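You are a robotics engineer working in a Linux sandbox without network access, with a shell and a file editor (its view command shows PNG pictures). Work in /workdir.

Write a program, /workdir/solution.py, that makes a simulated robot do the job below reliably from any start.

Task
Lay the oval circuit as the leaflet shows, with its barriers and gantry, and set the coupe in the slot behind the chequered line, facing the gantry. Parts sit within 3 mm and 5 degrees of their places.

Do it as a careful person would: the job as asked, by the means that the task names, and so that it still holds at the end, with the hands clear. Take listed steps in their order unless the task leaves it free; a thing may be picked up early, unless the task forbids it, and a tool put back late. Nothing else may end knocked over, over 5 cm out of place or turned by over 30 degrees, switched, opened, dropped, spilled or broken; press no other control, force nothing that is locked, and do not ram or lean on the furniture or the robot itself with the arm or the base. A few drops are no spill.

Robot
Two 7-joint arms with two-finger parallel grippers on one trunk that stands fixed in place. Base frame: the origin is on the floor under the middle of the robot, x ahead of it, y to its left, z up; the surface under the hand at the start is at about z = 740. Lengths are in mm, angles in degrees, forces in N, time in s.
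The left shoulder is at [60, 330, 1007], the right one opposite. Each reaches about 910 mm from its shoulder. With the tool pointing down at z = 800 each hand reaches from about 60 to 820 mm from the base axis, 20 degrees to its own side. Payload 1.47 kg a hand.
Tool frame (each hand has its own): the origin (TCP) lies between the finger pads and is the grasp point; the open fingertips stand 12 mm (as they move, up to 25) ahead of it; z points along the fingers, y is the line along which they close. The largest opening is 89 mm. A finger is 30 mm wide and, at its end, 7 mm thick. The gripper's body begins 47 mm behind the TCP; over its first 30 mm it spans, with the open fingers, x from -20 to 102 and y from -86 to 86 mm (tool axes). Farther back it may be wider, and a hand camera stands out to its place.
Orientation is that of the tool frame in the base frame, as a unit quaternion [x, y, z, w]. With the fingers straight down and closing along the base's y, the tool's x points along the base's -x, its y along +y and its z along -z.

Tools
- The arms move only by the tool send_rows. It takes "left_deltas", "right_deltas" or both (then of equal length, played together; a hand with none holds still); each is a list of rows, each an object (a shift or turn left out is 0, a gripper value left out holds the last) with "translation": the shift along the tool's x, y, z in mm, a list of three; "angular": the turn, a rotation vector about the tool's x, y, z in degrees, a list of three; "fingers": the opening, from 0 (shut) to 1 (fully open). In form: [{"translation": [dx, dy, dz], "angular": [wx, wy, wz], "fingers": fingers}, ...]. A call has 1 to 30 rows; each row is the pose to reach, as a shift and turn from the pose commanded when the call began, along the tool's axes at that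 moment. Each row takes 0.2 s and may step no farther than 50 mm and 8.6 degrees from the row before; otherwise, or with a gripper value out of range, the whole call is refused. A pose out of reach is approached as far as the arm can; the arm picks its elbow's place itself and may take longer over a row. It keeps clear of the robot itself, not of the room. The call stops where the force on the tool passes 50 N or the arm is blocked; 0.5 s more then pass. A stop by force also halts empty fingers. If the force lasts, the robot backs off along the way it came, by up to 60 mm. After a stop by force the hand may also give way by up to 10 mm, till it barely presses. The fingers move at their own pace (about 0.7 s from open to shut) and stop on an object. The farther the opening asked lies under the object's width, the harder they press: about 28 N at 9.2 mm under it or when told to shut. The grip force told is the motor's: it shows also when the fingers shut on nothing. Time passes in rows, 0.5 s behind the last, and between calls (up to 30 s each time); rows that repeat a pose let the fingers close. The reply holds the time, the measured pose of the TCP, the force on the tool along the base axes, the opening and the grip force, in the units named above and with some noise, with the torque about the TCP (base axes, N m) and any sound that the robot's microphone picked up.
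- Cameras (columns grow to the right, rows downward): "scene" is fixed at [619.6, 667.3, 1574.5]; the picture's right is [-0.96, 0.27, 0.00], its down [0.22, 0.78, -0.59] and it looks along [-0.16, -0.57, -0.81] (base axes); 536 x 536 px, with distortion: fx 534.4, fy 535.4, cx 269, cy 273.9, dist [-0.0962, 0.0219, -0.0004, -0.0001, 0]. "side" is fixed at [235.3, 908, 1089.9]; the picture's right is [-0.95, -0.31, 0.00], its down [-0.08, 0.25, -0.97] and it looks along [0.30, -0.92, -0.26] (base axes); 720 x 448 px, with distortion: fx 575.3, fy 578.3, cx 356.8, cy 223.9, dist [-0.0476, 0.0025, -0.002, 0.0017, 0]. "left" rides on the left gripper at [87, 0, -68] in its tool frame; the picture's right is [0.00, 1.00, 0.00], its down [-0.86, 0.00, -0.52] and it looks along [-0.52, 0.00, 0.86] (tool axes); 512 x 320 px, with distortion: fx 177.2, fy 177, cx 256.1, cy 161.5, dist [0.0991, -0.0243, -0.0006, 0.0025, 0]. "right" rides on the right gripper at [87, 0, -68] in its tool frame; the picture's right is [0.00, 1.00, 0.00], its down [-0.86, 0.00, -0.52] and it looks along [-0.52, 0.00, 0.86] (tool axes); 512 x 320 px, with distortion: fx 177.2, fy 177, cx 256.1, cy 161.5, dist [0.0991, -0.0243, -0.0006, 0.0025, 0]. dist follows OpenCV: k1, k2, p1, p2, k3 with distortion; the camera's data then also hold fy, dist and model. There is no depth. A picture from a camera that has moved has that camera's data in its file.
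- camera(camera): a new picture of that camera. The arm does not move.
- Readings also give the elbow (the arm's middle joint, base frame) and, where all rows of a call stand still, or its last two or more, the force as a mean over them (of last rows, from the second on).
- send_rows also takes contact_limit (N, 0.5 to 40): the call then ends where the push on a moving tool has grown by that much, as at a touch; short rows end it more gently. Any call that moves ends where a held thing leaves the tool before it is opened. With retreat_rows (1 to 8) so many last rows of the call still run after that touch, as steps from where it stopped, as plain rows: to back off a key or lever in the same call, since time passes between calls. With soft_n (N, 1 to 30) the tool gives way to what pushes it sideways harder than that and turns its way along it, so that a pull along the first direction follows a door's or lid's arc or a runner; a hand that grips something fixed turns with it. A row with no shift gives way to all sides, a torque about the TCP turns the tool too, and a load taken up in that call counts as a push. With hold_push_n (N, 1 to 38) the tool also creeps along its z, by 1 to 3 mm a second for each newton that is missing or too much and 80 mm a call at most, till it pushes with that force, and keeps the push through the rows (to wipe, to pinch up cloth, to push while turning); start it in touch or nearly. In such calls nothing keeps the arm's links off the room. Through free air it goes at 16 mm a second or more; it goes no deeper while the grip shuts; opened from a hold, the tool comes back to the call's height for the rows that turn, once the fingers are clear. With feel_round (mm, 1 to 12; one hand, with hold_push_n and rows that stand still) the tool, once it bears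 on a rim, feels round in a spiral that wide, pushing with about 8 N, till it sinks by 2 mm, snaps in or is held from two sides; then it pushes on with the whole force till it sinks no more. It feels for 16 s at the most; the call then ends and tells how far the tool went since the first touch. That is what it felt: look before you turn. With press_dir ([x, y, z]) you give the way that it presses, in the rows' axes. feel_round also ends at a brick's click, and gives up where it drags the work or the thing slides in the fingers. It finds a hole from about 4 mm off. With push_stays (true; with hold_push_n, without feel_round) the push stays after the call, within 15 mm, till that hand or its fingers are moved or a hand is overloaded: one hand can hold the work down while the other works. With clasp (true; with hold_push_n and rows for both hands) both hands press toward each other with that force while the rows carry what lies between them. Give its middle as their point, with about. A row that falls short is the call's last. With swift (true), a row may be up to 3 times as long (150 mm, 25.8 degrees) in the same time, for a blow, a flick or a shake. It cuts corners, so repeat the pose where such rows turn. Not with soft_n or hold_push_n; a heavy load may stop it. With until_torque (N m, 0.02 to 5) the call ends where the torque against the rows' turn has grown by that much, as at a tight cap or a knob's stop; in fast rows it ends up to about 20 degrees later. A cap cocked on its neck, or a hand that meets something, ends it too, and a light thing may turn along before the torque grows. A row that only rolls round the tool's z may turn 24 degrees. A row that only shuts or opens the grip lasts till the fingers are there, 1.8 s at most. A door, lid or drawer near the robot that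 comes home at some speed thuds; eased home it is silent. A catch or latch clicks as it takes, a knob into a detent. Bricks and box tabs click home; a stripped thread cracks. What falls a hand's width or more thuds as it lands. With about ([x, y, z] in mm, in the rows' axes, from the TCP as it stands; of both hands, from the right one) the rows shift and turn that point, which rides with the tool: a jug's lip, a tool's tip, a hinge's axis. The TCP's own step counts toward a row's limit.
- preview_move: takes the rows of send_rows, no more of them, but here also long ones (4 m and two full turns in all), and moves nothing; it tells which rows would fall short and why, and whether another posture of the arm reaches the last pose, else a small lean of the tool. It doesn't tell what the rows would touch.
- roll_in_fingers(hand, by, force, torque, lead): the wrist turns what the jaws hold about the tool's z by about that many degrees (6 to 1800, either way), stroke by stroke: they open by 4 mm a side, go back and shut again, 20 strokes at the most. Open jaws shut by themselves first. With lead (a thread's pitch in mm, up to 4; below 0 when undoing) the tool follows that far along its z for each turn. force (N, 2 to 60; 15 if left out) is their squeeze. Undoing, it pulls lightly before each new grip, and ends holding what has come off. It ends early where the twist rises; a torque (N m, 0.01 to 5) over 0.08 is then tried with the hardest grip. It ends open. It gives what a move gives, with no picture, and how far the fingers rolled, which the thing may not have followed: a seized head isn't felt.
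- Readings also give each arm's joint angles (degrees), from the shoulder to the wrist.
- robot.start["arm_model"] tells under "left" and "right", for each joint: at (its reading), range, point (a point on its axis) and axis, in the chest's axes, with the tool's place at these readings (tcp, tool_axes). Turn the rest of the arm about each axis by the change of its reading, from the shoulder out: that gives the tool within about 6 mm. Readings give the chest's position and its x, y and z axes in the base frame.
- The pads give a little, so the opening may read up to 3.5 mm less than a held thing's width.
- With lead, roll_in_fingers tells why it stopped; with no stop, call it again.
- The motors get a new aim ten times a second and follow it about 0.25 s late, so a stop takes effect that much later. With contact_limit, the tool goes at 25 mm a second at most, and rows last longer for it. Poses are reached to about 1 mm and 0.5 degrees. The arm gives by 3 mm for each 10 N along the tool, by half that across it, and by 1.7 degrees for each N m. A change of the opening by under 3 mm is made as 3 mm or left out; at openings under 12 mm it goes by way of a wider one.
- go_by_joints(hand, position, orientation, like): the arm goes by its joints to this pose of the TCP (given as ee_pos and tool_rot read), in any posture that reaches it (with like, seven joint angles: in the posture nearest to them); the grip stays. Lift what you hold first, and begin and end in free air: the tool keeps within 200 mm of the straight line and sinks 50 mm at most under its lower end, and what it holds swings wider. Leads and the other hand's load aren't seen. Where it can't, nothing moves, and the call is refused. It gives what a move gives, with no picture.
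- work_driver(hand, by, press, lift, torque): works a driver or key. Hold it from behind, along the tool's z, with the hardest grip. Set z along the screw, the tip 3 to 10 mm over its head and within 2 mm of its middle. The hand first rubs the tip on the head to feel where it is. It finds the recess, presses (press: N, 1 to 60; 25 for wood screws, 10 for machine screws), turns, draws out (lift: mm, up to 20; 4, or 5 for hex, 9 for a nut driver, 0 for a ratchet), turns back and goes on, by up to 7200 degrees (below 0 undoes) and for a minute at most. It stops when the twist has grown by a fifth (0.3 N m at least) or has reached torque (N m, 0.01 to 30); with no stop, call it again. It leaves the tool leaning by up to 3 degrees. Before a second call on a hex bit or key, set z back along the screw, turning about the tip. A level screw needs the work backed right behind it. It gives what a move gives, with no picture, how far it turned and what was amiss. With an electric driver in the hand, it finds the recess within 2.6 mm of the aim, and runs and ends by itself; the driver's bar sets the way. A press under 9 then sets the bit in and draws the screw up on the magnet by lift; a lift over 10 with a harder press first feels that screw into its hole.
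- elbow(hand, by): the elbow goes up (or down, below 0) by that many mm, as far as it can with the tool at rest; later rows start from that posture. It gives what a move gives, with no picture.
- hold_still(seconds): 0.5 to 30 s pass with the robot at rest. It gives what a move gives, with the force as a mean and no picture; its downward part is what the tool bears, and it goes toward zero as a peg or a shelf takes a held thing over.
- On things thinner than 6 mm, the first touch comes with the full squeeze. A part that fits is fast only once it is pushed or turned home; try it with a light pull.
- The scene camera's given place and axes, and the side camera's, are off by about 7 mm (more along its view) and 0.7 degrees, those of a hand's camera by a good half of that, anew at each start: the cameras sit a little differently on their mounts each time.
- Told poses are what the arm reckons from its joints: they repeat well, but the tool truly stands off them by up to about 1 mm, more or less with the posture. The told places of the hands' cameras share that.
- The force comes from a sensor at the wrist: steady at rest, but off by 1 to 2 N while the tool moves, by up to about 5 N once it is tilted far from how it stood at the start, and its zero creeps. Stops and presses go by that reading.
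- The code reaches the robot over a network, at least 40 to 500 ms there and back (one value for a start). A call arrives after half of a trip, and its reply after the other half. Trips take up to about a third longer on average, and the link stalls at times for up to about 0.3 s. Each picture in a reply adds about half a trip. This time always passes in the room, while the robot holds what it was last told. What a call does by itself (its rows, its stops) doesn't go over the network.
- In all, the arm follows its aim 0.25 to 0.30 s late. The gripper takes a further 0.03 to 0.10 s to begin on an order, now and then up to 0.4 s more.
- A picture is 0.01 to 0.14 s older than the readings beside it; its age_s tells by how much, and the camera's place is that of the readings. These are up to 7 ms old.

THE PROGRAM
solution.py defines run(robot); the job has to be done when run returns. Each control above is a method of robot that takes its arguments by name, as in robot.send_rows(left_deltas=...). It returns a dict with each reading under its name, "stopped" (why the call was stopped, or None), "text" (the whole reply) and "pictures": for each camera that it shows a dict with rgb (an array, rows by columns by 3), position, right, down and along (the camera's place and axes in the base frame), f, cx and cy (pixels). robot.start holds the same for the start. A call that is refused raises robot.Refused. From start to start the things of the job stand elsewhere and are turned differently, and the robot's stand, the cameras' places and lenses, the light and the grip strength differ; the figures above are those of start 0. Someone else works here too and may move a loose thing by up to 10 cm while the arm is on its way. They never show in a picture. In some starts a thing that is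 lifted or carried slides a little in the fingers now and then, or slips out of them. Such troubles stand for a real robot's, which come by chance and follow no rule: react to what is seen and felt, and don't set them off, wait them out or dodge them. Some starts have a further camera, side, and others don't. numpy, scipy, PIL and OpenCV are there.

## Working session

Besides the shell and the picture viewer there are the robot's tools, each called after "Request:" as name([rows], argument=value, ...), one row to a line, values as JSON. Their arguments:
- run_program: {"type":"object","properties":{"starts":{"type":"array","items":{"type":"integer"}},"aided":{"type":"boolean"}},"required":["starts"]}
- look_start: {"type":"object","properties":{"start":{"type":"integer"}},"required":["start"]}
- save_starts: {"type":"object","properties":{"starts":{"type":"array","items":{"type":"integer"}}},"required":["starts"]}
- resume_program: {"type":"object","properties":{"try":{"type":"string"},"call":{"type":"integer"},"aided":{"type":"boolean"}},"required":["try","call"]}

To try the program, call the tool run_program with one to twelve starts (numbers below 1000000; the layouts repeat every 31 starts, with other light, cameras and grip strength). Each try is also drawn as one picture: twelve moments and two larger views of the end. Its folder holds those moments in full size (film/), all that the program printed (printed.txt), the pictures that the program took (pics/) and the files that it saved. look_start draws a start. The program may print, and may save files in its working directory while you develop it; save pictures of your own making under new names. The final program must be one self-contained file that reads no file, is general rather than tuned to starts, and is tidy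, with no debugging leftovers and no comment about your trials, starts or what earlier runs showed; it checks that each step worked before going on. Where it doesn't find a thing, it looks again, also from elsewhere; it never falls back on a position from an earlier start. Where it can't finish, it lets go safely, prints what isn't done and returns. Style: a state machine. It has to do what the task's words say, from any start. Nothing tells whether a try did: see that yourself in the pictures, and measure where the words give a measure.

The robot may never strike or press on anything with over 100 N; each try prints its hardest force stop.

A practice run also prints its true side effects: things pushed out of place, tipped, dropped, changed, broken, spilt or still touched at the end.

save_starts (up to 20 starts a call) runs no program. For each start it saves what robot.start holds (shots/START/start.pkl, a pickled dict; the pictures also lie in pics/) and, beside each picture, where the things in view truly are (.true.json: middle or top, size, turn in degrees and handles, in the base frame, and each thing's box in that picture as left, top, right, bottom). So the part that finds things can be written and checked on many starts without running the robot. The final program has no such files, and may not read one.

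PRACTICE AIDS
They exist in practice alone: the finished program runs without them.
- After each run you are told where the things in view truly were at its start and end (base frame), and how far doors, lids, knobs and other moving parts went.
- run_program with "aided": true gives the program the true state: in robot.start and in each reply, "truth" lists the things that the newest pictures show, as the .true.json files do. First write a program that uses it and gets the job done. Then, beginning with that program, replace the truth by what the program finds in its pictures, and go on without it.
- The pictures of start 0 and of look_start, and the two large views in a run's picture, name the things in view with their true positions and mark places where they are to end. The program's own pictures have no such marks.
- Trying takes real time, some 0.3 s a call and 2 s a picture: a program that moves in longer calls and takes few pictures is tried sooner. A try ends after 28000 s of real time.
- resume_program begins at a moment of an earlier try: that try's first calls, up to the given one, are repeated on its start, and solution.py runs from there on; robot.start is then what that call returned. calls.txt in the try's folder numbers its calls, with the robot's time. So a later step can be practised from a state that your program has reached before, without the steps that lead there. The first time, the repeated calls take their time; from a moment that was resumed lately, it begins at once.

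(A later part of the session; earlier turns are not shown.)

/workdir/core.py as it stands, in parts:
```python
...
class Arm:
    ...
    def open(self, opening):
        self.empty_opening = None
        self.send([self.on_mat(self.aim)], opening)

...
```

```bash
cd /workdir; sed -n 291,540p src/h_*.py; cat build.sh tr.sh ts.sh; cat dev.py rec.py
```

```text
    def survey(self):
        """Looks over the mat with both hands, which also calibrates their cameras, and finds the parts."""
        views = []
        for spots in (SURVEY, SECOND_SURVEY):
            for arm, pose in self.viewpoints(spots):
                if self.go_over(arm, pose):
                    views += arm.calibration_picture(self.arms, views)
            self.planner = Planner(self.arms, self.parts, find_leaflet(views), self.penalty)
            self.find_missing(views)
            if not self.missing():
                break
        for part in self.parts:
            note('found', part.model.name, six(part.pose))  # dev
            if part.model is TERMINAL:
                part.pose = levelled(part.pose, 0)
                part.place, self.places = Place("terminal track", TERMINAL, part.pose), circuit_places(part.pose)
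        return self.choose if self.places else self.finish

    def look_for_missing(self):
        """Looks for lost parts near where they were, then all over the table."""
        views = []
        while self.lost:
            part, hints = self.lost.pop(0)
            views = self.look_from(self.vantages(part.middle))
            if views and part.model in self.missing():
                self.parts += search(part.model, 1, views, self.parts, self.search_area(part.middle, 150), hints, self.disproved)
        for spots in (SURVEY, SECOND_SURVEY):
            if self.missing():
                views += self.look_from(self.viewpoints(spots))
                self.find_missing(views)
        self.lost = []
        for model, count in self.missing().items():
            print("Not found:", model.name)
            self.wanted[model] -= count
        return self.choose

    def review(self):
        """Looks over the whole mat, in case a part has been moved into the way."""
        self.look_from(self.viewpoints(SURVEY))
        return self.choose

    def choose(self):
        """Plans the next carry for the first place that can be filled."""
        if self.missing():
            return self.look_for_missing
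        self.take_stock()
        for place in self.open_places() if self.approaches < MOST_APPROACHES else []:
            if self.hosts(place) and sum(failed.place is place for failed in self.setbacks) < MOST_SETBACKS:
                self.plan = self.planner.next_carry(place, self.reserved())
                if self.plan:
                    return self.approach
        return self.inspect

    def inspect(self):
        """Checks every laid part once more, and takes up again what is amiss."""
        self.inspections += 1
        terminal = next(part for part in self.parts if part.model is TERMINAL)
        spots = [apply(terminal.pose, (x, y, 0)) for x, y in ((100, -85), (0, -20), (-100, -85))]
        views = self.look_from([viewpoint for spot in spots for viewpoint in self.vantages(spot)])
        for part in [part for part in self.parts if part.place and part is not terminal]:
            if self.examine(part, views) and not self.sits_in(part.pose, part.place):
                note('AMISS', part.place.name)  # dev
                part.place = None
        if not self.open_places() or self.inspections == MOST_INSPECTIONS:
            return self.finish
        self.wanted, self.disproved = dict(SET), []
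        return self.review

    # ------------------------------------------------------------ states: picking up

    def approach(self):
        """Measures the planned part from two sides on the way down to it."""
        arm, part, grip, opening = self.plan[:4]
        self.approaches, self.retries, planned = self.approaches + 1, 0, part.pose
        above = overhead(planned @ grip.entry)
        joints = arm.linkage.upright(arm.in_base(above))
        if joints is None or not self.go_over(arm, rolled(arm, above, joints)):
            self.setback("the hand could not get over it")
            return self.choose
        view = self.look(arm)
        if self.lost:
            return self.choose
        if not arm.move(above, planned @ grip.entry @ frame(z=-32), opening=opening):
            self.setback("the hand could not get down to it")
            return self.choose
        if not self.examine(part, [view, arm.look()]):
            return self.choose
        self.take_stock()
        distance, angle = gap_between(planned, part.pose)
        return self.grasp if distance < 5 and angle < 6 and not part.place else self.choose

    def grasp(self):
        """Grips the part and measures how it sits in the fingers."""
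        arm, part, grip, opening = self.plan[:4]
        entry = part.pose @ grip.entry
        arm.move(entry @ frame(z=-24))
        arm.move(entry, pace=5, contact_limit=6)
        if gap_between(arm.pose, entry)[0] > 3 or not arm.grip(grip.width):
            self.setback("the fingers did not get hold of it")
            arm.open(opening)
            arm.move(entry @ frame(z=-32), pace=12)
            return self.choose
        miss, closing = step_between(arm.pose @ inverse(grip.entry), part.pose), grip.tool[:3, 1]
        kept = np.r_[miss[:3] - closing * (closing @ miss[:3]), closing * (closing @ miss[3:])]
        self.hold = inverse(grip.tool) @ nudge(kept)
        if part.toppled:
            self.setbacks.append(self.plan)
        else:
            views = clear_views(part, [arm.look()], self.others(part))
            result = fit(part.model, arm.pose @ self.hold, views, JUST_GRIPPED if grip.entry is grip.tool else JUST_TIPPED, (1, 0))
            note('hold', arm.opening, result.match, round(result.seen), kept, step_between(arm.pose @ self.hold, result.pose))  # dev
            if result.match > LOOKS[part.model].good:
                self.hold = inverse(arm.pose) @ result.pose
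        return self.carry

    def carry(self):
        """Takes the part to above its target."""
        arm, part, grip, _, target, place = self.plan
        if place and gap_between(target, place.pose)[1] > 90:
            self.hold, self.plan = self.hold @ frame(yaw=180), self.plan._replace(target=place.pose)
        end = raised(way_in(self.plan), RIM[part.model] + HOVER if place else 0) @ inverse(self.hold)
        path = self.planner.around(part).route(arm, arm.joints, arm.pose, end, load_points(part.model, self.hold, grip.width))
        note('path', len(path or []), max([(pose @ self.hold)[2, 3] for pose in path or []], default=0.0))  # dev
        if not path or not arm.follow(path):
            self.setback("it could not be carried there")
            return self.divert
        if not place or self.look_at_load():
            return self.enter if place else self.set_down
        print(f"A {part.model.name} slid in the fingers; it is set down and gripped anew.")
        return self.divert

    # ------------------------------------------------------------ states: putting down

    def enter(self):
        """Feels the part into its joints, its pegs or the slot; a piece between two others goes in end by end."""
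        part, place = self.plan.part, self.plan.place
        rim = RIM[part.model]
        self.bring(raised(self.joints(place)[0].pose, rim + HOVER), pace=8, contact_limit=6)
        if not self.look_at_load():
            return self.divert
        joints = sorted(self.joints(place), key=lambda joint: apply(self.hold, joint.point)[0])
        lean = frame(pitch=3.5 * np.sign(joints[0].point[0]) * (len(joints) > 1 or part.model is COUPE))
        for (point, pose), clear in zip(joints, (2.5, 1.7)):
            pose = raised(pose, rim) @ about(point, lean)
            if part.model is COUPE:
                self.feel_for_pin(pose)
            if not self.peck(pose, point, clear, 2.4 if len(joints) > 1 else 3.0):
                return self.retry
        return self.press_home

    def press_home(self):
        """Levels the part, lowers it the rest of the way, and feels whether it gets all the way down."""
        arm, part, place = self.plan.arm, self.plan.part, self.plan.place
        here, home = arm.on_mat(arm.aim) @ self.hold, place.pose[2, 3]
        height = min(here[2, 3], home + 6.5, apply(here, GUIDE_PIN)[2] + 0.5 if part.model is COUPE else np.inf)
        self.bring(levelled(here, height), pace=2, contact_limit=5)
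        if part.model.ends and not arm.stopped:
            arm.settle(raised(place.pose, 2.0) @ inverse(self.hold), pace=1.5, contact_limit=8)
        arm.lower(max(self.load_at(np.zeros(3))[2] - home + 1.5, 1), pace=1.2, contact_limit=3)
        note('seat', step_between(place.pose, arm.pose @ self.hold), arm.force, bool(arm.stopped))  # dev
        return self.release if self.load_at(np.zeros(3))[2] - home < min(RIM[part.model] - 0.5, 3.5) else self.retry

    def retry(self):
        """Lifts a part that did not go in, to try once more or to set it aside."""
        arm, part, place = self.plan.arm, self.plan.part, self.plan.place
        arm.lower(self.load_at(np.zeros(3))[2] - place.pose[2, 3] - RIM[part.model] - HOVER, pace=4)
        self.retries += 1
        if self.retries < 2:
            return self.enter
        self.setback("it did not go in")
        return self.divert

    def divert(self):
        """Changes the plan to setting the part down in a free spot, or else right where it is."""
        self.retries += 1
        spot = self.planner.way_aside(self.plan, self.hold, self.reserved()) if self.retries < 5 else None
        self.plan = self.plan._replace(target=self.under_load() if spot is None else spot, place=None)
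        return self.set_down if spot is None else self.carry

    def under_load(self):
        pose = self.plan.arm.pose @ self.hold
        return raised(pose, -apply(pose, self.plan.part.model.corners)[:, 2].min() - MAT_THICKNESS)

    def set_down(self):
        """Lowers the part till it rests on what is under it."""
        if self.bring(raised(self.plan.target, 8), pace=8, contact_limit=6):
            self.bring(raised(self.plan.target, -1.5), pace=1.5, contact_limit=3)
        return self.release

    def release(self):
        """Lets go and draws the fingers back."""
        arm, part, grip, _, _, place = self.plan
        part.pose = arm.pose @ self.hold
        if tilt_of(part.pose) < 75:
            part.pose = levelled(part.pose, place.pose[2, 3] if place else 0)
        arm.open(self.planner.around(part).best_opening(arm.pose, grip.width, (7, 2.5))[1])
        arm.move(arm.on_mat(arm.aim) @ frame(z=-32), pace=12)
        return self.check

    def check(self):
        """Measures the part from two sides on the way up from it."""
        arm, part, place = self.plan.arm, self.plan.part, self.plan.place
        views, above = [arm.look()], overhead(arm.on_mat(arm.aim) @ frame(z=32))
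        arm.move(above, rolled(arm, above, arm.joints))
        views.append(arm.look())
        if self.examine(part, views) and place:
            self.measure_hosts(place, views[0])
            self.take_stock()
        if place and part.place is not place:
            self.setback("it does not sit in its place")
        return self.review if self.retries > 2 else self.choose

    def recover(self):
        """Takes the hand away from a part that slipped out of it, and has the part looked for."""
        arm, part, grip = self.plan[:3]
        print(f"A {part.model.name} slipped out of the fingers.")
        part.pose = arm.pose @ self.hold
        hints = [levelled(tool @ self.hold, z) for tool in arm.last_stretch() for z in (0, TRACK_HEIGHT)]
        self.lose(part, hints)
        self.disproved.remove(part)
        arm.open(grip.width + 5)
        arm.move(arm.on_mat(arm.aim) @ frame(z=-32), pace=12)
        return self.choose

    # ------------------------------------------------------------ states: ending

    def abandon(self):
        """Sets down what a hand holds."""
        if self.plan and self.plan.arm.loaded:
            self.plan = self.plan._replace(target=self.under_load(), place=None)
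            self.set_down()
            self.release()
        return self.finish

    def finish(self):
        for arm in self.arms:
            self.park(arm)
        return self.report

    def report(self):
        left = [place.name for place in self.open_places()] if self.places else ["the whole circuit"]
        print("Not done: " + ", ".join(left) if left else "The circuit is laid and the coupe is in its slot.")
#!/bin/bash
cd /workdir; cat src/[a-y]_*.py > core.py
#!/bin/bash
# tr.sh run from to : compact trace between call numbers
awk -v a=$2 -v b=${3:-9999} '/^== /{n=$2} /^[0-9]+ /{n=$1} n>=a && n<=b' runs/$1/trace.txt | grep -v '^[0-9]* \(grasp\|carry\|enter\|press_home\|release\|check\|choose\)$' | sed 's/-0\.00/0/g; s/0\.00/0/g' | cut -c1-150
#!/bin/bash
# compact toppling trace
grep -E 'TEST|STAND|no plan|SETBACK|LOSE|recover|search|^== ' runs/$1/trace.txt | sed -E 's/-?0\.0+ /0 /g; s/\.[0-9]+//g; s/approach //; s/  +/ /g; s/ at / /' | cut -c1-120 | awk '/TEST/{if($0==p)next; p=$0}1'

DEBUG = False
_out = []
def six(T):
    return np.r_[T[:3, 3], Rotation.from_matrix(T[:3, :3]).as_euler('ZYX', degrees=True)]
def _f(x):
    if isinstance(x, np.ndarray): return '[' + ' '.join('%.1f' % v if abs(v) >= 9.95 else '%.2f' % v for v in x.ravel()) + ']'
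    return '%.2f' % x if isinstance(x, (float, np.floating)) else str(x)
def note(*a):
    _out.append('    ' + ' '.join(_f(x) for x in a))
def trace(job, state):
    n = len(job.robot.log); _state[0] = state.__name__
    s = '%d %s' % (n, state.__name__)
    if state.__name__ == 'approach':
        p = job.plan
        s = '== ' + s + ' %s %s at %s -> %s lean %.0f open %.0f' % (p.arm.name, p.part.model.name, _f(six(p.part.pose)), p.place.name if p.place else _f(six(p.target)[[0, 1, 3]]), tilt_of(p.grip.entry @ DOWN), p.opening)
    _out.append(s)
_searches = []
_search = search
def search(model, count, views, known, area, hints=(), disproved=()):
    t = _time.process_time()
    found = _search(model, count, views, known, area, hints, disproved)
    _searches.append(dict(call=len(_robot[0].log), model=model.name, count=count, views=[(v.tag, v.pose) for v in views], known=[(p.model.name, p.pose) for p in known], area=np.packbits(area), hints=hints, found=[p.pose for p in found]))
    if len(views) != 8 or len(found) < count: note('search', model.name, count, len(views), '%.0fs' % (_time.process_time() - t), *[six(p.pose) for p in found])
    return found
_robot = []
_picture = Arm.picture
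def _tagged(self):
    v = _picture(self); v.tag = (len(_robot[0].log), self.name, self.mount, self.opening, self.calibrated); return v
Arm.picture = _tagged
_records = []
def _snap(job, kind, part, views, **more):
    _records.append(dict(kind=kind, call=len(_robot[0].log), part=job.parts.index(part), parts=[(p.model.name, p.pose, p.place.name if p.place else None) for p in job.parts],
                         views=[(v.tag, v.pose) for v in views], mat=job.arms[0].mat, **more))
_examine = Job.examine
def _ex(self, part, views):
    _snap(self, 'examine', part, views, state=_state[0]); return _examine(self, part, views)
Job.examine = _ex
_hosts = Job.measure_hosts
def _mh(self, place, view):
    for host in self.hosts(place): _snap(self, 'host', host, [view], state=_state[0])
    if self.plan.arm.loaded: _snap(self, 'load', self.plan.part, [view], state=_state[0], tool=self.plan.arm.pose)
    return _hosts(self, place, view)
Job.measure_hosts = _mh
_state = ['']
def run(robot):
    robot = Recorder(robot); _robot.append(robot)
    try:
        (DevJob if 'DevJob' in globals() else Job)(robot).run()
    finally:
        robot.dump()
        _pickle.dump(_records, open('records.pkl', 'wb'))
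        _pickle.dump(_searches, open('searches.pkl', 'wb'))
        open('trace.txt', 'w').write('\n'.join(_out) + '\n')


import pickle as _pickle, time as _time
class Recorder:
    def __init__(s, robot):
        s._r = robot; s.start = robot.start; s.Refused = robot.Refused; s.log = []
    def __getattr__(s, name):
        def call(**kw):
            t = _time.time()
            try:
                r = getattr(s._r, name)(**kw)
            except s._r.Refused as e:
                s.log.append((name, kw, str(e))); print('   REFUSED', name, e); raise
            s.log.append((name, kw, dict(r, wall=_time.time() - t)))
            if r.get('stopped') and 'as much as was asked' not in r['stopped'] and 'left the tool' not in r['stopped']: print('   STOP', len(s.log), r['stopped'])
            return r
        return call
    def dump(s):
        _pickle.dump((dict(s.start), s.log), open('log.pkl', 'wb'))
```

```bash
cd /workdir; ./tr.sh 022_start180 290; echo ------; ls runs | tail -14; cat tt.py
```

```text
    hold 56.90 0.84 3512 [-0.37 0 -0.23 0 -0.24 0] [0.14 -0.56 0 0 0 -0.23]
    path 24 39.04
    load 0.62 3511 [0.25 0.27 0.09 0.32 -0.23 -0.26] px 0.16
    host terminal track 0.82 3333 [0.66 0.19 -0.10] [0.01 0.23 0.08]
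    load 0.61 3521 [0.34 0.42 0.19 0.49 -0.24 -0.47] px 0.25
    host terminal track 0.86 3094 [0.50 0.32 -0.16] [-0.14 0.36 0.02]
    peck [0 0] [0.44 0.31 2.58] [0.24 0.11 -3.12] False 0.40
    seat [-0.66 0.52 -0.21 -0.13 -0.02 0.06] [-0.20 0 2.70] False
    examine gantry 0.73 3822 [75.9 -45.5 10.0 -90.1 0 0] [0.38 0.28 0 0 0 -0.10]
    host terminal track 0.78 3560 [0.50 0.23 -0.09] [-0.15 0.26 0.08]
== 310 approach right coupe at [75.4 -366.0 5.11 -90.4 -0.16 0.50] -> coupe lean 0 open 51
    refresh coupe 0.82 [-0.07 0.07 0 0 0 0.59]
    examine coupe 0.73 4541 [75.2 -366.0 5.00 -89.9 0 0] [-0.07 -0.12 -0.11 -0.50 0.17 0.46]
    hold 32.00 0.54 3678 [0.25 0 0.13 0 -0.19 0] [0.40 0.25 0 0 0 0.41]
    path 23 38.75
    load 0.56 3717 [-0.83 -0.05 0.79 -0.12 0.34 0] px 0.23
    host terminal track 0.74 12738 [0.16 0 0.06] [0.01 0.27 0.15]
    load 0.57 3724 [0.10 0.03 0.41 0.13 -0.79 -0.03] px 0.43
    host terminal track 0.61 8263 [0.73 0.13 0.18] [0.74 0.39 0.33]
    pin -1.62 -0.20 True
    peck [0 0] [-0.19 0.36 2.61] [-0.29 0.56 -2.89] False 0.10
    seat [0.25 0.84 1.94 -0.03 0.19 0.21] [-0.60 0.50 0.70] True
    examine coupe 0.70 4592 [76.1 12.5 10.0 -89.7 0 0] [0.29 0.12 0.01 0 0 0.08]
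    host terminal track 0.63 7061 [-0.63 -0.17 -0.16] [0.11 0.22 0.17]
336 inspect
    examine curve 0.91 13043 [-69.7 -126.2 0.07 -44.7 -0.02 0] [-0.01 0.01 -0.05 -0.04 -0.05 -0.02]
    examine curve 0.92 9929 [50.2 125.2 0.01 135.0 0.01 0] [0.05 0 -0.04 -0.03 -0.01 -0.01]
    examine curve 0.89 10530 [50.4 -124.9 0.01 45.3 0 0] [-0.01 -0.02 -0.08 -0.06 0.05 0.01]
    examine curve 0.87 9897 [-69.9 124.9 0 -135.0 -0.01 -0.01] [-0.02 0.07 -0.05 -0.02 0 -0.05]
    examine short straight 0.97 5396 [-94.8 32.6 0.01 -90.0 0 -0.02] [-0.81 -0.06 0.01 -0.02 0 0]
    examine short straight 0.95 4118 [-94.9 -33.6 0 -89.9 0 -0.02] [1.94 -0.46 0 -0.02 0 0.07]
    examine coupe 0.67 3255 [76.0 13.0 10.0 -90.1 0 0] [-0.53 -0.10 0 0 0 -0.39]
    examine gantry 0.77 2978 [76.1 -45.3 10.0 -90.0 0 0] [-0.21 0.15 0 0 0 0.03]
    examine barrier 0.91 1588 [-89.5 -146.4 10.0 -44.5 0 0] [0.04 0.02 0 0 0 0]
    examine barrier 0.92 1564 [70.3 145.0 10.0 135.0 0 0] [0.08 0.07 0 0 0 0.03]
    examine barrier 0.87 2258 [-89.8 144.7 10.0 -135.0 0 0] [0.05 0.04 0 0 0 -0.11]
    examine barrier 0.93 1516 [70.9 -144.5 10.0 45.3 0 0] [-0.03 0.06 0 0 0 0.14]
348 finish
349 report
------
020_start19
021_start19
022_start155
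022_start158
022_start160
022_start162
022_start165
022_start167
022_start178
022_start180
022_start182
022_start183
022_start184
022_start185
"""tt.py run from to [word]: calls with tool pose (mat-ish frame) and truth of things whose name has word"""
import sys,pickle,numpy as np
from scipy.spatial.transform import Rotation as R
s,log=pickle.load(open(f'runs/{sys.argv[1]}/log.pkl','rb'))
b=[t for r in [s]+[r for _,_,r in log if isinstance(r,dict)] for t in r.get('truth') or [] if 'board' in t['name']][0]['centre']; b=np.array([b[0],b[1],746])
last=None
for i,(n,kw,r) in enumerate(log,1):
    if not int(sys.argv[2])<=i<=int(sys.argv[3]): continue
    if not isinstance(r,dict): print(i,n,'REFUSED',r[:100]); continue
    a=kw.get('camera') or kw.get('hand') or ('left' if 'left_deltas' in kw else 'right')
    if n=='camera':
        t=[(np.int32(np.array(t['centre'])-b).tolist(),int(t['yaw']),t['tilt']) for t in r.get('truth') or [] if len(sys.argv)>4 and sys.argv[4] in t['name']]
        print(i,'cam',t if t!=last else '='); last=t; continue
    e=(R.from_quat(r[a+'_tool_rot'])*R.from_euler('y',180,degrees=True)).as_euler('ZYX',degrees=True)
    print(i,n[:2],a[0],len(kw.get(a+'_deltas',[])),(np.array(r[a+'_ee_pos'])-b).round(1),e.round(0),'o',r[a+'_opening'],'g',r[a+'_gripper_force'],'F',r[a+'_force'],(r['stopped'] or '')[:38], 'SOUND '+r['text'][r['text'].find('sound'):][:60] if 'sound' in r['text'] else '')
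```

```bash
cd /workdir; for s in 182 183; do echo "##### $s"; grep -n 'coupe' runs/022_start$s/trace.txt | grep '== '; done; cat g1.py; cat sm.py
```

```text
##### 182
385:== 563 approach right coupe at [68.9 -350.0 4.70 -175.0 2.05 0.31] -> coupe lean 0 open 51
431:== 665 approach right coupe at [-0.27 24.3 1.13 -89.6 -3.47 0.09] -> coupe lean 0 open 51
##### 183
245:== 285 approach right coupe at [75.2 -366.2 4.90 -90.6 -0.41 0.02] -> coupe lean 16 open 51
269:== 310 approach left coupe at [-2.33 3.18 1.08 -81.3 -3.16 -0.12] -> coupe lean 0 open 51
import sys,glob,pickle,re,numpy as np
from scipy.spatial.transform import Rotation as R
for d in sorted(glob.glob('runs/01[4-9]_start*')+glob.glob('runs/02*_start*')):
    try: s,log=pickle.load(open(d+'/log.pkl','rb')); tr=open(d+'/trace.txt').read().split('\n')
    except Exception: continue
    cur=None
    for l in tr:
        if l.startswith('=='): cur=l
        m=re.match(r'(\d+) grasp',l)
        if m and 'coupe at' in cur:
            n=int(m.group(1)); a=cur.split()[3]
            t=[t for e in log[:n] if e[0]=='camera' for t in e[2].get('truth') or [] if 'coupe' in t['name']]
            if not t: continue
            t=t[-1]
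            r0,r1=log[n+1][2],log[n+2][2]
            M=R.from_quat(r0[a+'_tool_rot']).as_matrix()
            p=np.array(r0[a+'_ee_pos'])+M[:,2]*24.5
            c=R.from_euler('z',t['yaw'],degrees=True).as_matrix()
            print(d[5:],n,a[0],'tip',(c.T@(p-t['centre'])+[0,0,8]).round(1),'lean',np.degrees(np.arcsin((c.T@M[:,2])[0])).round(0),'tilt',t['tilt'],'z',t['centre'][2],'rise %.1f'%(r1[a+'_ee_pos'][2]-r0[a+'_ee_pos'][2]),'o',r1[a+'_opening'],'Fz',r1[a+'_force'][2])
"""summary of runs: python sm.py 014"""
import sys,glob,pickle,re,numpy as np
IDEAL={'curved track piece':[(43,-118,755,45),(43,118,755,135),(-63,-118,755,-45),(-63,118,755,-135)],
'short track piece':[(-95,-32.5,751,90),(-95,32.5,751,90)],
'crash barrier':[(65.4,-140.4,764,45),(65.4,140.4,764,135),(-85.4,-140.4,764,-45),(-85.4,140.4,764,-135)],
'start gantry':[(75,-46,784,-90)],'racing coupe':[(75,12.8,764,-90)],'terminal track':[(92,0,758,-90)]}
def end_state(log,start):
    board=None
    for r in [start]+[r for _,_,r in log if isinstance(r,dict)]:
        for t in r.get('truth') or []:
            if t['name']=='circuit work board': board=t['centre']
        if board: break
    if not board: return 'no truth'
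    T=[t for n,kw,r in [e for e in log if e[0]=='camera'][-6:] for t in r['truth']]
    out=[]
    for name,pl in IDEAL.items():
        for x,y,z,yaw in pl:
            c=[t for t in T if t['name']==name][::-1]
            if not c: out.append((99,name)); continue
            t=min(c,key=lambda t:round(np.hypot(t['centre'][0]-board[0]-x,t['centre'][1]-board[1]-y)/20))
            d=np.linalg.norm(np.array(t['centre'])-[board[0]+x,board[1]+y,z]); m=180 if name in('short track piece','start gantry') else 360
            a=abs((t['yaw']-yaw+m/2)%m-m/2)
            out.append((max(d,a*0.6,t['tilt']*1.0),'%s d%.1f a%.0f t%s'%(name.split()[0]+name.split()[1][:2],d,a,t['tilt'])))
    out.sort(reverse=True)
    return ('OK  ' if out[0][0]<2.5 else 'BAD ')+'; '.join(o[1] for o in out[:2])
for d in sorted(glob.glob('runs/%s_start*'%sys.argv[1]),key=lambda d:int(d.split('start')[1])):
    try: start,log=pickle.load(open(d+'/log.pkl','rb')); tr=open(d+'/trace.txt').read()
    except Exception as e: print(d,e); continue
    c=lambda p:len(re.findall(p,tr))
    print(d.split('start')[1],'calls',len(log),'appr',c('== '),'pecks',c('peck '),'slip',c('recover'),'lose',c('LOSE'),'setb',c('SETBACK'),'retry',c(' retry'),'divert',c(' divert'),'amiss',c('AMISS'),'|',end_state(log,start))
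```

```bash
cd /workdir; python tt.py 022_start180 310 336 coupe; grep -h -A4 '^    pin ' runs/022_start*/trace.txt | grep -E 'pin|seat' | cut -c1-100 | paste - - | head -40
```

```text
310 cam [([75, -366, 13], -90, 0)]
311 go l 0 [-110.   475.1  274.3] [-25.  -0.  -0.] o 70.7 g 0.0 F [-0.1, -0.3, 0.4]  
312 go r 0 [  74.7 -363.4  135.5] [-150.    0.    1.] o 16.7 g 0.1 F [-0.9, 0.5, -0.1]  
313 cam =
314 se r 12 [  75.3 -363.6   68.3] [-90.  -0.   0.] o 50.8 g 0.0 F [-0.2, 0.5, 0.3]  
315 cam =
316 se r 1 [  76.4 -363.3   61.2] [-90.   0.   0.] o 50.8 g 0.1 F [-0.5, 0.4, 0.2]  
317 se r 5 [  75.1 -363.2   36.6] [-90.   0.   0.] o 50.8 g 0.0 F [-0.6, 0.3, 0.1]  
318 se r 1 [  75.  -363.2   36.7] [-90.   0.   0.] o 32.0 g 24.8 F [-0.7, 0.4, 0.5]  
319 cam [([75, -366, 13], -89, 0)]
320 se r 23 [-10.1  26.4  62.9] [-90.   0.   0.] o 32.0 g 24.4 F [-0.8, 0.2, 0.0]  
321 cam [([-10, 23, 39], -90, 0)]
322 se r 11 [75.3 15.  48.6] [-90.   0.   0.] o 32.0 g 24.7 F [-0.6, 0.4, -0.2]  
323 cam [([75, 12, 25], -90, 0)]
324 se r 2 [71.4 13.2 50.9] [-90.   3.   0.] o 32.0 g 24.8 F [-0.7, 0.4, 0.0]  
325 se r 6 [70.5 13.  44.4] [-90.   3.   0.] o 32.0 g 24.3 F [-0.9, 0.4, -0.2] stopped in row 6 (right hand): the for 
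326 se r 1 [70.7 13.1 49.1] [-90.   3.   0.] o 32.0 g 25.2 F [-0.7, 0.3, -0.4]  
327 se r 2 [76.2 12.2 47.5] [-90.   4.   0.] o 32.0 g 24.9 F [-0.9, 0.3, -0.1]  
328 se r 1 [75.2 13.2 47.3] [-90.   4.   0.] o 32.0 g 24.9 F [-0.9, 0.5, -0.1]  
329 se r 4 [75.1 13.4 41.8] [-90.   4.   0.] o 32.0 g 25.3 F [-0.7, 0.3, 0.1]  
330 se r 2 [75.9 15.5 41.7] [-90.   0.   0.] o 32.0 g 24.5 F [-1.2, 0.6, 2.9]  
331 se r 3 [75.9 15.3 41.7] [-90.   0.   0.] o 32.0 g 24.4 F [-0.6, 0.5, 0.7] stopped in row 3 (right hand): the for 
332 se r 1 [75.3 14.4 41.9] [-90.   0.   0.] o 37.3 g 0.0 F [-0.8, 0.4, 0.1]  
333 se r 3 [75.1 14.5 73.8] [-90.   0.   0.] o 37.3 g 0.0 F [-0.7, 0.4, 0.0]  
334 cam [([76, 12, 19], -90, 3)]
335 se r 12 [ 75.   15.1 135. ] [-150.    0.   -0.] o 37.3 g 0.1 F [-1.0, 0.3, 0.0]  
336 cam =
    pin -0.93 -0.50 True	    seat [0.18 0.42 1.06 -0.07 -0.04 -0.16] [0.70 0.20 0.30] True
    pin -0.22 0.50 True	    pin 3.71 0.10 True
    seat [0.32 1.83 0.61 0.09 -0.09 0.72] [-0.50 0.00 0.60] True	    pin -1.31 0.10 True
    seat [0.29 0.98 1.94 -0.01 0.20 0.23] [0.00 -0.40 0.70] True	    pin -1.21 0.40 True
    seat [-0.74 0.75 1.20 0.21 0.47 -0.43] [0.10 0.70 1.20] True	    pin -0.58 0.60 True
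    seat [0.05 -0.37 0.80 -0.13 -0.29 -0.33] [0.40 -0.20 0.70] True	    pin 2.16 0.10 True
    seat [-0.09 0.71 0.31 -0.21 0.24 0.07] [0.20 0.00 0.20] True	    pin -0.71 0.50 True
    seat [0.19 0.71 0.76 0.19 -0.27 -0.10] [0.30 0.20 0.50] True	    pin -1.62 -0.20 True
    seat [0.25 0.84 1.94 -0.03 0.19 0.21] [-0.60 0.50 0.70] True	    pin -4.34 1.90 False
    pin -1.07 0.20 True	    pin -1.37 -0.20 True
    seat [-0.80 0.52 1.40 -0.15 0.46 -0.76] [-0.70 1.20 0.80] True	    pin -1.94 0.00 True
    seat [-2.51 0.55 1.32 0.35 0.05 -0.10] [0.20 -0.10 0.40] True	    pin -1.06 0.20 True
    seat [0.15 0.57 1.51 0.23 0.19 -0.07] [0.90 0.40 0.80] True	    pin -0.98 -0.20 True
    seat [0.35 0.16 1.05 0.17 0.08 0.19] [0.40 -0.50 0.40] True	
```

```bash
cd /workdir; ./tr.sh 022_start182 563 700; ./tr.sh 022_start183 285 340
```

```text
== 563 approach right coupe at [68.9 -350.0 4.70 -175.0 2.05 0.31] -> coupe lean 0 open 51
    refresh coupe 0.72 [0.16 0.23 0 0 0 -0.40]
    examine coupe 0.71 3752 [68.3 -350.1 5.00 -175.4 0 0] [0.59 0.07 0.31 -0.30 -2.05 -0.40]
    hold 32.00 0.57 2824 [-0.33 0 0.27 0 0 0] [0.08 0.22 0 0 0 -0.04]
    path 23 38.77
    load 0.62 2772 [-0.60 0.05 -0.30 0.13 1.87 0] px 0.67
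    host terminal track 0.76 10138 [-0.14 -0.02 0.10] [-0.18 0.03 -0.07]
    load 0.63 2816 [-0.81 0.02 0.42 0.12 1.14 -0.02] px 0.36
    host terminal track 0.63 6204 [0.04 0.10 0.10] [-0.15 0.12 0.03]
    pin -4.34 1.90 False
    peck [0 0] [0.08 -0.17 2.86] [0.08 -0.27 -0.44] True 0.30
    peck [-0.25 0.50] [-0.52 0.83 2.36] [-0.12 1.03 -0.44] True 0.10
    peck [1.00 0] [0.58 -0.07 2.26] [0.68 0.33 -0.54] True 0.20
    peck [-1.00 -0.25] [-0.94 -0.77 1.66] [-0.54 -0.57 -0.44] True 0.10
    peck [0.75 -1.00] [0.78 -0.57 2.46] [1.08 -0.57 -0.34] True -0.20
    peck [-1.00 0.50] [-1.55 0.73 2.06] [-0.92 0.53 -0.34] True 0
    peck [0 -1.50] [-0.52 -1.57 1.96] [-0.12 -1.47 -0.44] True 0.30
    peck [1.00 1.00] [1.18 0.83 2.76] [0.78 1.13 -0.44] True -0.10
604 retry
    load 0.64 3101 [0.97 0.14 -1.84 0.12 -7.62 0.48] px 2.76
    host terminal track 0.59 6506 [-2.31 0.06 0.06] [-2.45 0.18 0.08]
    pin -1.07 0.20 True
    peck [0 0] [0.14 -0.29 2.54] [0.04 -0.49 0.54] True 0
    peck [-0.25 0.50] [-0.38 0.57 2.60] [0.02 0.47 0] True 0
    peck [1.00 0] [0.45 -0.18 2.52] [1.09 0.68 0.65] True 0.10
    peck [-1.00 0] [-0.81 -0.64 2.30] [-0.61 -0.04 0.20] True 0.20
    peck [0.75 -0.75] [0.49 -0.34 1.90] [0.99 -0.14 0.20] True 0.10
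    peck [-0.50 -1.25] [-0.70 -1.63 2.17] [-0.40 -1.73 0.67] True 0.30
    peck [-0.50 1.25] [-0.84 1.35 2.30] [-0.46 1.37 0.20] True 0.10
    peck [-1.25 -0.50] [-1.66 -0.92 1.87] [-1.44 -0.83 0.57] True 0.20
639 retry
    SETBACK it did not go in
640 divert
    path 9 37.87
641 set_down
    examine coupe 0.78 3761 [-0.27 24.3 1.13 -89.6 -3.47 0.09] [1.13 -0.08 1.13 0.10 -3.47 0.40]
648 review
    refresh coupe 0.80 [0 -0.03 0 0 0 -0.09]
== 665 approach right coupe at [-0.27 24.3 1.13 -89.6 -3.47 0.09] -> coupe lean 0 open 51
    refresh coupe 0.81 [0.02 0.10 0 0 0 0.10]
    examine coupe 0.74 3821 [-0.12 24.3 1.28 -89.7 -3.22 -0.02] [-0.03 0.15 0.15 -0.12 0.26 -0.10]
    hold 32.00 0.61 2990 [-0.62 0 -0.79 0 0.22 0] [0.08 -0.24 0 0 0 0.30]
    path 6 31.03
    load 0.55 2977 [-0.77 0.03 -0.78 0.15 0.74 0.01] px 0.18
    host terminal track 0.82 12366 [2.19 -0.09 -0.24] [-0.26 0.09 -0.16]
    load 0.44 2592 [-9.16 0.04 -8.21 0.19 0.01 0.07] px 2.69
    host terminal track 0.67 5649 [0.06 0.25 -0.14] [-0.21 0.34 -0.30]
    pin -1.37 -0.20 True
    peck [0 0] [-0.22 0.78 2.93] [-0.22 0.38 -2.67] False -0.10
    seat [-0.80 0.52 1.40 -0.15 0.46 -0.76] [-0.70 1.20 0.80] True
    examine coupe 0.75 3666 [75.9 13.9 10.0 -90.5 0 0] [-0.07 0.22 0 0 0 0.28]
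    host terminal track 0.71 5303 [-0.04 -0.13 0.03] [-0.24 0.21 -0.27]
692 inspect
    examine curve 0.92 8052 [50.5 125.4 0.01 135.0 0.01 0] [0.11 0.07 -0.06 -0.02 -0.03 0.04]
    examine curve 0.87 9635 [-70.1 125.6 0 -135.0 -0.01 0] [0.02 -0.05 -0.01 -0.01 0 -0.02]
    examine curve 0.91 11320 [-69.4 -125.1 0.04 -44.9 -0.01 -0.01] [0.12 0 -0.08 -0.06 -0.01 0.06]
    examine curve 0.92 13026 [50.7 -124.7 0.01 45.0 0.01 0] [-0.06 -0.01 -0.03 -0.06 0.02 0.06]
    examine short straight 0.97 5038 [-94.5 32.3 0 -89.7 0 -0.01] [0.59 -0.03 0 -0.01 0 0.03]
    examine short straight 0.96 4320 [-94.4 -33.2 0.01 -89.7 0 -0.01] [0.49 0.03 -0.08 0.01 0.01 0.02]
    examine coupe 0.72 2733 [75.8 13.7 10.0 -90.5 0 0] [0.15 -0.05 0 0 0 -0.03]
    examine gantry 0.77 2510 [75.3 -45.4 10.0 -90.2 -0.01 0] [-0.21 0.34 0 0 -0.01 -0.12]
    examine barrier 0.92 1194 [71.0 -144.2 10.0 45.3 0 0] [-0.06 0.06 0 0 0 -0.04]
    examine barrier 0.92 1311 [70.8 145.5 10.0 135.2 0 0] [0.03 0.08 0 0 0 -0.03]
    examine barrier 0.90 1210 [-89.1 -145.2 10.0 -45.0 0 0] [0.07 -0.01 0 0 0 0.20]
== 285 approach right coupe at [75.2 -366.2 4.90 -90.6 -0.41 0.02] -> coupe lean 16 open 51
    refresh coupe 0.72 [-0.25 -0.09 0 0 0 0.74]
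    examine coupe 0.64 4106 [75.2 -365.9 5.00 -90.1 0 0] [-0.27 -0.06 0.10 -0.02 0.41 0.48]
    hold 31.30 0.48 3092 [0.09 0 0.01 0 -0.21 0] [0.56 0.24 0 0 0 -0.28]
    path 24 38.75
    load 0.43 3146 [-0.82 -0.11 -0.47 -0.27 1.66 0.12] px 0.58
    host terminal track 0.76 14346 [-0.12 -0.01 -0.01] [-0.31 0.27 -0.06]
    load 0.31 2354 [-21.3 -0.35 -11.4 0.20 3.20 -1.12] px 5.00
    host terminal track 0.66 9772 [0.18 0.10 -0.06] [-0.13 0.37 -0.12]
298 divert
    path 10 37.60
299 set_down
    examine coupe 0.19 2567 [-4.04 15.6 1.69 -76.2 -21.5 -3.08] [10.0 -4.12 1.69 -0.45 -21.8 13.0]
    LOSE coupe [0.08 25.7 0 -90.0 0 0]
306 look_for_missing
    search coupe 1 2 3s [-2.33 3.18 1.08 -81.3 -3.16 -0.12]
== 310 approach left coupe at [-2.33 3.18 1.08 -81.3 -3.16 -0.12] -> coupe lean 0 open 51
    refresh coupe 0.84 [0.07 -0.06 0 0 0 0.06]
    examine coupe 0.78 3934 [-2.26 3.16 1.24 -81.3 -3.43 0.06] [0.04 0.06 0.16 0.18 -0.26 -0.01]
    hold 32.00 0.67 3008 [-0.01 0 -0.22 0 -0.11 0] [1.00 0.02 0 0 0 0.40]
    path 8 31.03
    load 0.63 3008 [-0.36 -0.02 0.16 -0.11 0.34 -0.02] px 0.16
    host terminal track 0.76 11181 [-0.15 -0.11 0.08] [-0.28 0.26 -0.04]
    load 0.66 3053 [-0.77 0.04 0.85 0 -0.10 -0.03] px 0.27
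    host terminal track 0.57 7333 [-2.30 0.09 0.16] [-2.58 0.36 0.12]
    pin -1.94 0 True
    peck [0 0] [-0.91 -0.36 3.04] [-0.41 -0.16 -2.76] False -0.10
    seat [-2.51 0.55 1.32 0.35 0.05 -0.10] [0.20 -0.10 0.40] True
    examine coupe 0.71 4023 [75.9 15.7 10.0 -90.2 0 0] [-0.33 0.16 0 0 0 -0.11]
    host terminal track 0.56 5962 [0.81 -0.01 0] [-1.76 0.36 0.12]
337 inspect
    examine curve 0.93 13032 [-69.7 125.5 0.06 -134.6 -0.01 0.01] [0.07 -0.03 -0.02 -0.02 0 0.10]
    examine curve 0.93 8710 [50.6 -124.9 0 45.0 0 -0.01] [-0.01 -0.03 -0.02 -0.02 0.02 0]
    examine curve 0.90 14007 [50.3 125.8 0.02 134.9 0.01 0] [0.08 -0.02 -0.06 0 -0.03 0.12]
    examine curve 0.88 8023 [-69.4 -125.3 0.01 -44.7 0.01 -0.01] [0.11 0.01 -0.10 -0.07 0 0.16]
    examine short straight 0.98 4427 [-94.5 34.7 0.02 -90.2 0 -0.01] [-2.06 0 0.02 -0.01 0 0.05]
    examine short straight 0.97 5543 [-94.9 -31.1 0.01 -90.2 0 -0.01] [-0.24 -0.37 0.01 -0.01 0 -0.25]
    examine gantry 0.88 3020 [75.4 -46.1 10.0 -89.9 0.01 0] [-0.08 0.03 0 0 0.01 0.05]
    examine barrier 0.91 1338 [70.4 -145.2 10.0 45.2 0 0] [-0.06 -0.01 0 0 0 -0.05]
    examine barrier 0.94 1292 [70.6 145.7 10.0 134.6 0 0] [-0.05 0.03 0 0 0 0.08]
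    examine barrier 0.86 2129 [-89.3 -145.9 10.0 -45.0 0 0] [0.01 -0.03 0 0 0 0.03]
    examine coupe 0.72 3351 [75.7 15.6 10.0 -90.3 0 0] [0.06 -0.12 0 0 0 -0.07]
```

```bash
cd /workdir; cat rr.py; cat q4.py; cat q2.py; cat g7.py
```

```text
"""rebuild recorded views of a run"""
from off import *
MODELS={m.name:m for m in (CURVE,SHORT,TERMINAL,BARRIER,GANTRY,COUPE)}
class Run:
    def __init__(s,name):
        s.name=name; d='runs/'+name
        s.start,s.log=pickle.load(open(d+'/log.pkl','rb')); s.records=pickle.load(open(d+'/records.pkl','rb')); s.searches=pickle.load(open(d+'/searches.pkl','rb'))
    def view(s,rec):
        (call,name,mount,opening,cal),pose=rec
        v=View(s.log[call-1][2]['pictures'][name]); hide_fingers(v,mount,opening,2 if cal else 12); balance(v); v.pose=pose; v.call=call; v.truth=s.log[call-1][2].get('truth')
        return v
    def parts(s,rec):
        out=[]
        for n,p,*pl in rec:
            q=Part(MODELS[n],p); q.place=pl[0] if pl else None; out.append(q)
        return out
def crop(v,point,r=45,px=500):
    c=v.pixels(np.array([point]))[0]; k=r*v.lens[0]/np.linalg.norm(np.array(point)-v.pose[:3,3])
    M=np.array([[px/2/k,0,px/2-c[0]*px/2/k],[0,px/2/k,px/2-c[1]*px/2/k]])
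    return gam(np.clip(cv2.warpAffine(v.image,M,(px,px),flags=cv2.INTER_CUBIC),0,255),.8)
"""re-run recorded searches: python q4.py 014 [model]"""
from rr import *
import core,collections
stat=collections.defaultdict(list)
for d in sorted(glob.glob('runs/%s*'%sys.argv[1])):
    R=Run(d[5:])
    for s in R.searches:
        if len(sys.argv)>2 and sys.argv[2] not in s['model']: continue
        if len(s['views'])>12: continue
        views=[R.view(x) for x in s['views']]; known=R.parts(s['known']); m=MODELS[s['model']]
        area=np.unpackbits(s['area'])[:len(SEARCH_X)*len(SEARCH_Y)].reshape(len(SEARCH_X),-1)>0
        t=time.time(); f=search(m,s['count'],views,known,area,s['hints'])
        for p in f:
            vs=clear_views(p,views,known)
            c=max(share_in_view(p,v,hue_map(v,LOOKS[m].hue)) for v in vs)/max(share_in_view(p,v) for v in vs)
            stat[m.name].append(round(c,2))
            if min([gap_between(p.pose,q)[0] for q in s['found']],default=99)>2: print(d,s['call'],m.name,'NEW',six(p.pose).round(),'col %.2f'%c,'%.0fs'%(time.time()-t))
        for q in s['found']:
            if min([gap_between(p.pose,q)[0] for p in f],default=99)>2: print(d,s['call'],m.name,'GONE',six(q).round())
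for k,v in stat.items(): print(k,len(v),np.sort(v)[:6],np.median(v))
"""debug a recorded search: q2.py run model index"""
from rr import *
core.DEBUG=True
R=Run(sys.argv[1]); s=[s for s in R.searches if sys.argv[2] in s['model']][int(sys.argv[3])]
views=[R.view(x) for x in s['views']]; known=R.parts(s['known']); m=MODELS[s['model']]
area=np.unpackbits(s['area'])[:len(SEARCH_X)*len(SEARCH_Y)].reshape(len(SEARCH_X),-1)>0
f=search(m,s['count'],views,known,area,s['hints'])
b=[t for v in views for t in v.truth if 'board' in t['name']]+[t for t in R.start['truth'] if 'board' in t['name']]; b=b[0]['centre']
c=np.argwhere(area).mean(0); c=np.array([SEARCH_X[0]+2*c[0],SEARCH_Y[0]+2*c[1]])
T=[(np.array(t['centre'])-[b[0],b[1],746],t['yaw'],t['tilt']) for v in views for t in v.truth if sys.argv[2] in t['name']]
t=min(T,key=lambda t:np.linalg.norm(t[0][:2]-c)); print('truth',t)
ims=[]
for v in sorted(views,key=lambda v:np.linalg.norm(v.pose[:3,3]-t[0]))[:2]:
    ims.append(crop(v,t[0],70,350)); w=copy.copy(v); w.image=np.dstack([hue_map(v,LOOKS[m].hue)*255]*3); ims.append(crop(w,t[0],70,350))
cv2.imwrite('v/q1.png',np.uint8(np.hstack(ims))[...,::-1])
"""contrast stats of true fits (examine/host/load records)"""
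from rr import *
import collections
st=collections.defaultdict(list)
for d in sorted(sum([glob.glob('runs/%s*'%a) for a in sys.argv[1:]],[])):
    R=Run(d[5:]); b=[t for r in [R.start]+[r for _,_,r in R.log if isinstance(r,dict)] for t in r.get('truth') or [] if 'board' in t['name']][0]['centre']
    cache={}
    for i,rec in enumerate(R.records):
        parts=R.parts(rec['parts']); p=parts[rec['part']]; others=[q for q in parts if q is not p]
        if p.model.ends and i%4: continue
        views=[cache.setdefault(x[0][0],None) or R.view(x) for x in rec['views']]
        for v in views: cache[v.call]=v
        if rec['kind']=='examine': vs=clear_views(p,views,others)
        elif rec['kind']=='host': vs=[views[0].without(others)]
        else: vs=views
        if not vs: continue
        r=fit(p.model,p.pose,vs,FLAT if rec['kind']!='load' else IN_HAND,(0,),p.rest.pose)
        T=[np.array(t['centre'])-[b[0],b[1],746] for v in views for t in v.truth if KIND.get(t['name'],[0])[0] is p.model]
        true=min([np.linalg.norm(t-apply(r.pose,p.model.middle)) for t in T],default=99)<14
        if r.match>0.45: st[p.model.name,rec['kind'],true].append((round(r.contrast,2),round(r.match,2),d[5:],rec['call']))
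for k in sorted(st):
    v=sorted(st[k]); print(k,len(v),'median',v[len(v)//2][0],'|',' '.join('%.2f/%.2f(%s:%d)'%(c,m,d.replace('_start','s'),n) for c,m,d,n in (v[:4] if k[2] else v[::-1][:6])))
```

```bash
cd /workdir; cat > m4.py <<'EOF'
import sys,pickle,numpy as np,cv2
ims=[]
for spec in sys.argv[2:]:
    run,n=spec.split(':'); s,log=pickle.load(open(f'runs/{run}/log.pkl','rb'))
    n=int(n)
    while log[n-1][0]!='camera': n-=1
    p=list(log[n-1][2]['pictures'].values())[0]['rgb']
    im=cv2.resize(p[60:320,126:386],None,fx=2,fy=2,interpolation=cv2.INTER_CUBIC)
    cv2.putText(im,spec,(5,20),0,0.6,(255,255,0),2); ims.append(im)
cv2.imwrite(sys.argv[1],np.hstack(ims)[...,::-1])
EOF
python m4.py v/c1.png 022_start183:298 022_start180:323 022_start180:334
```

```text
(no output)
```

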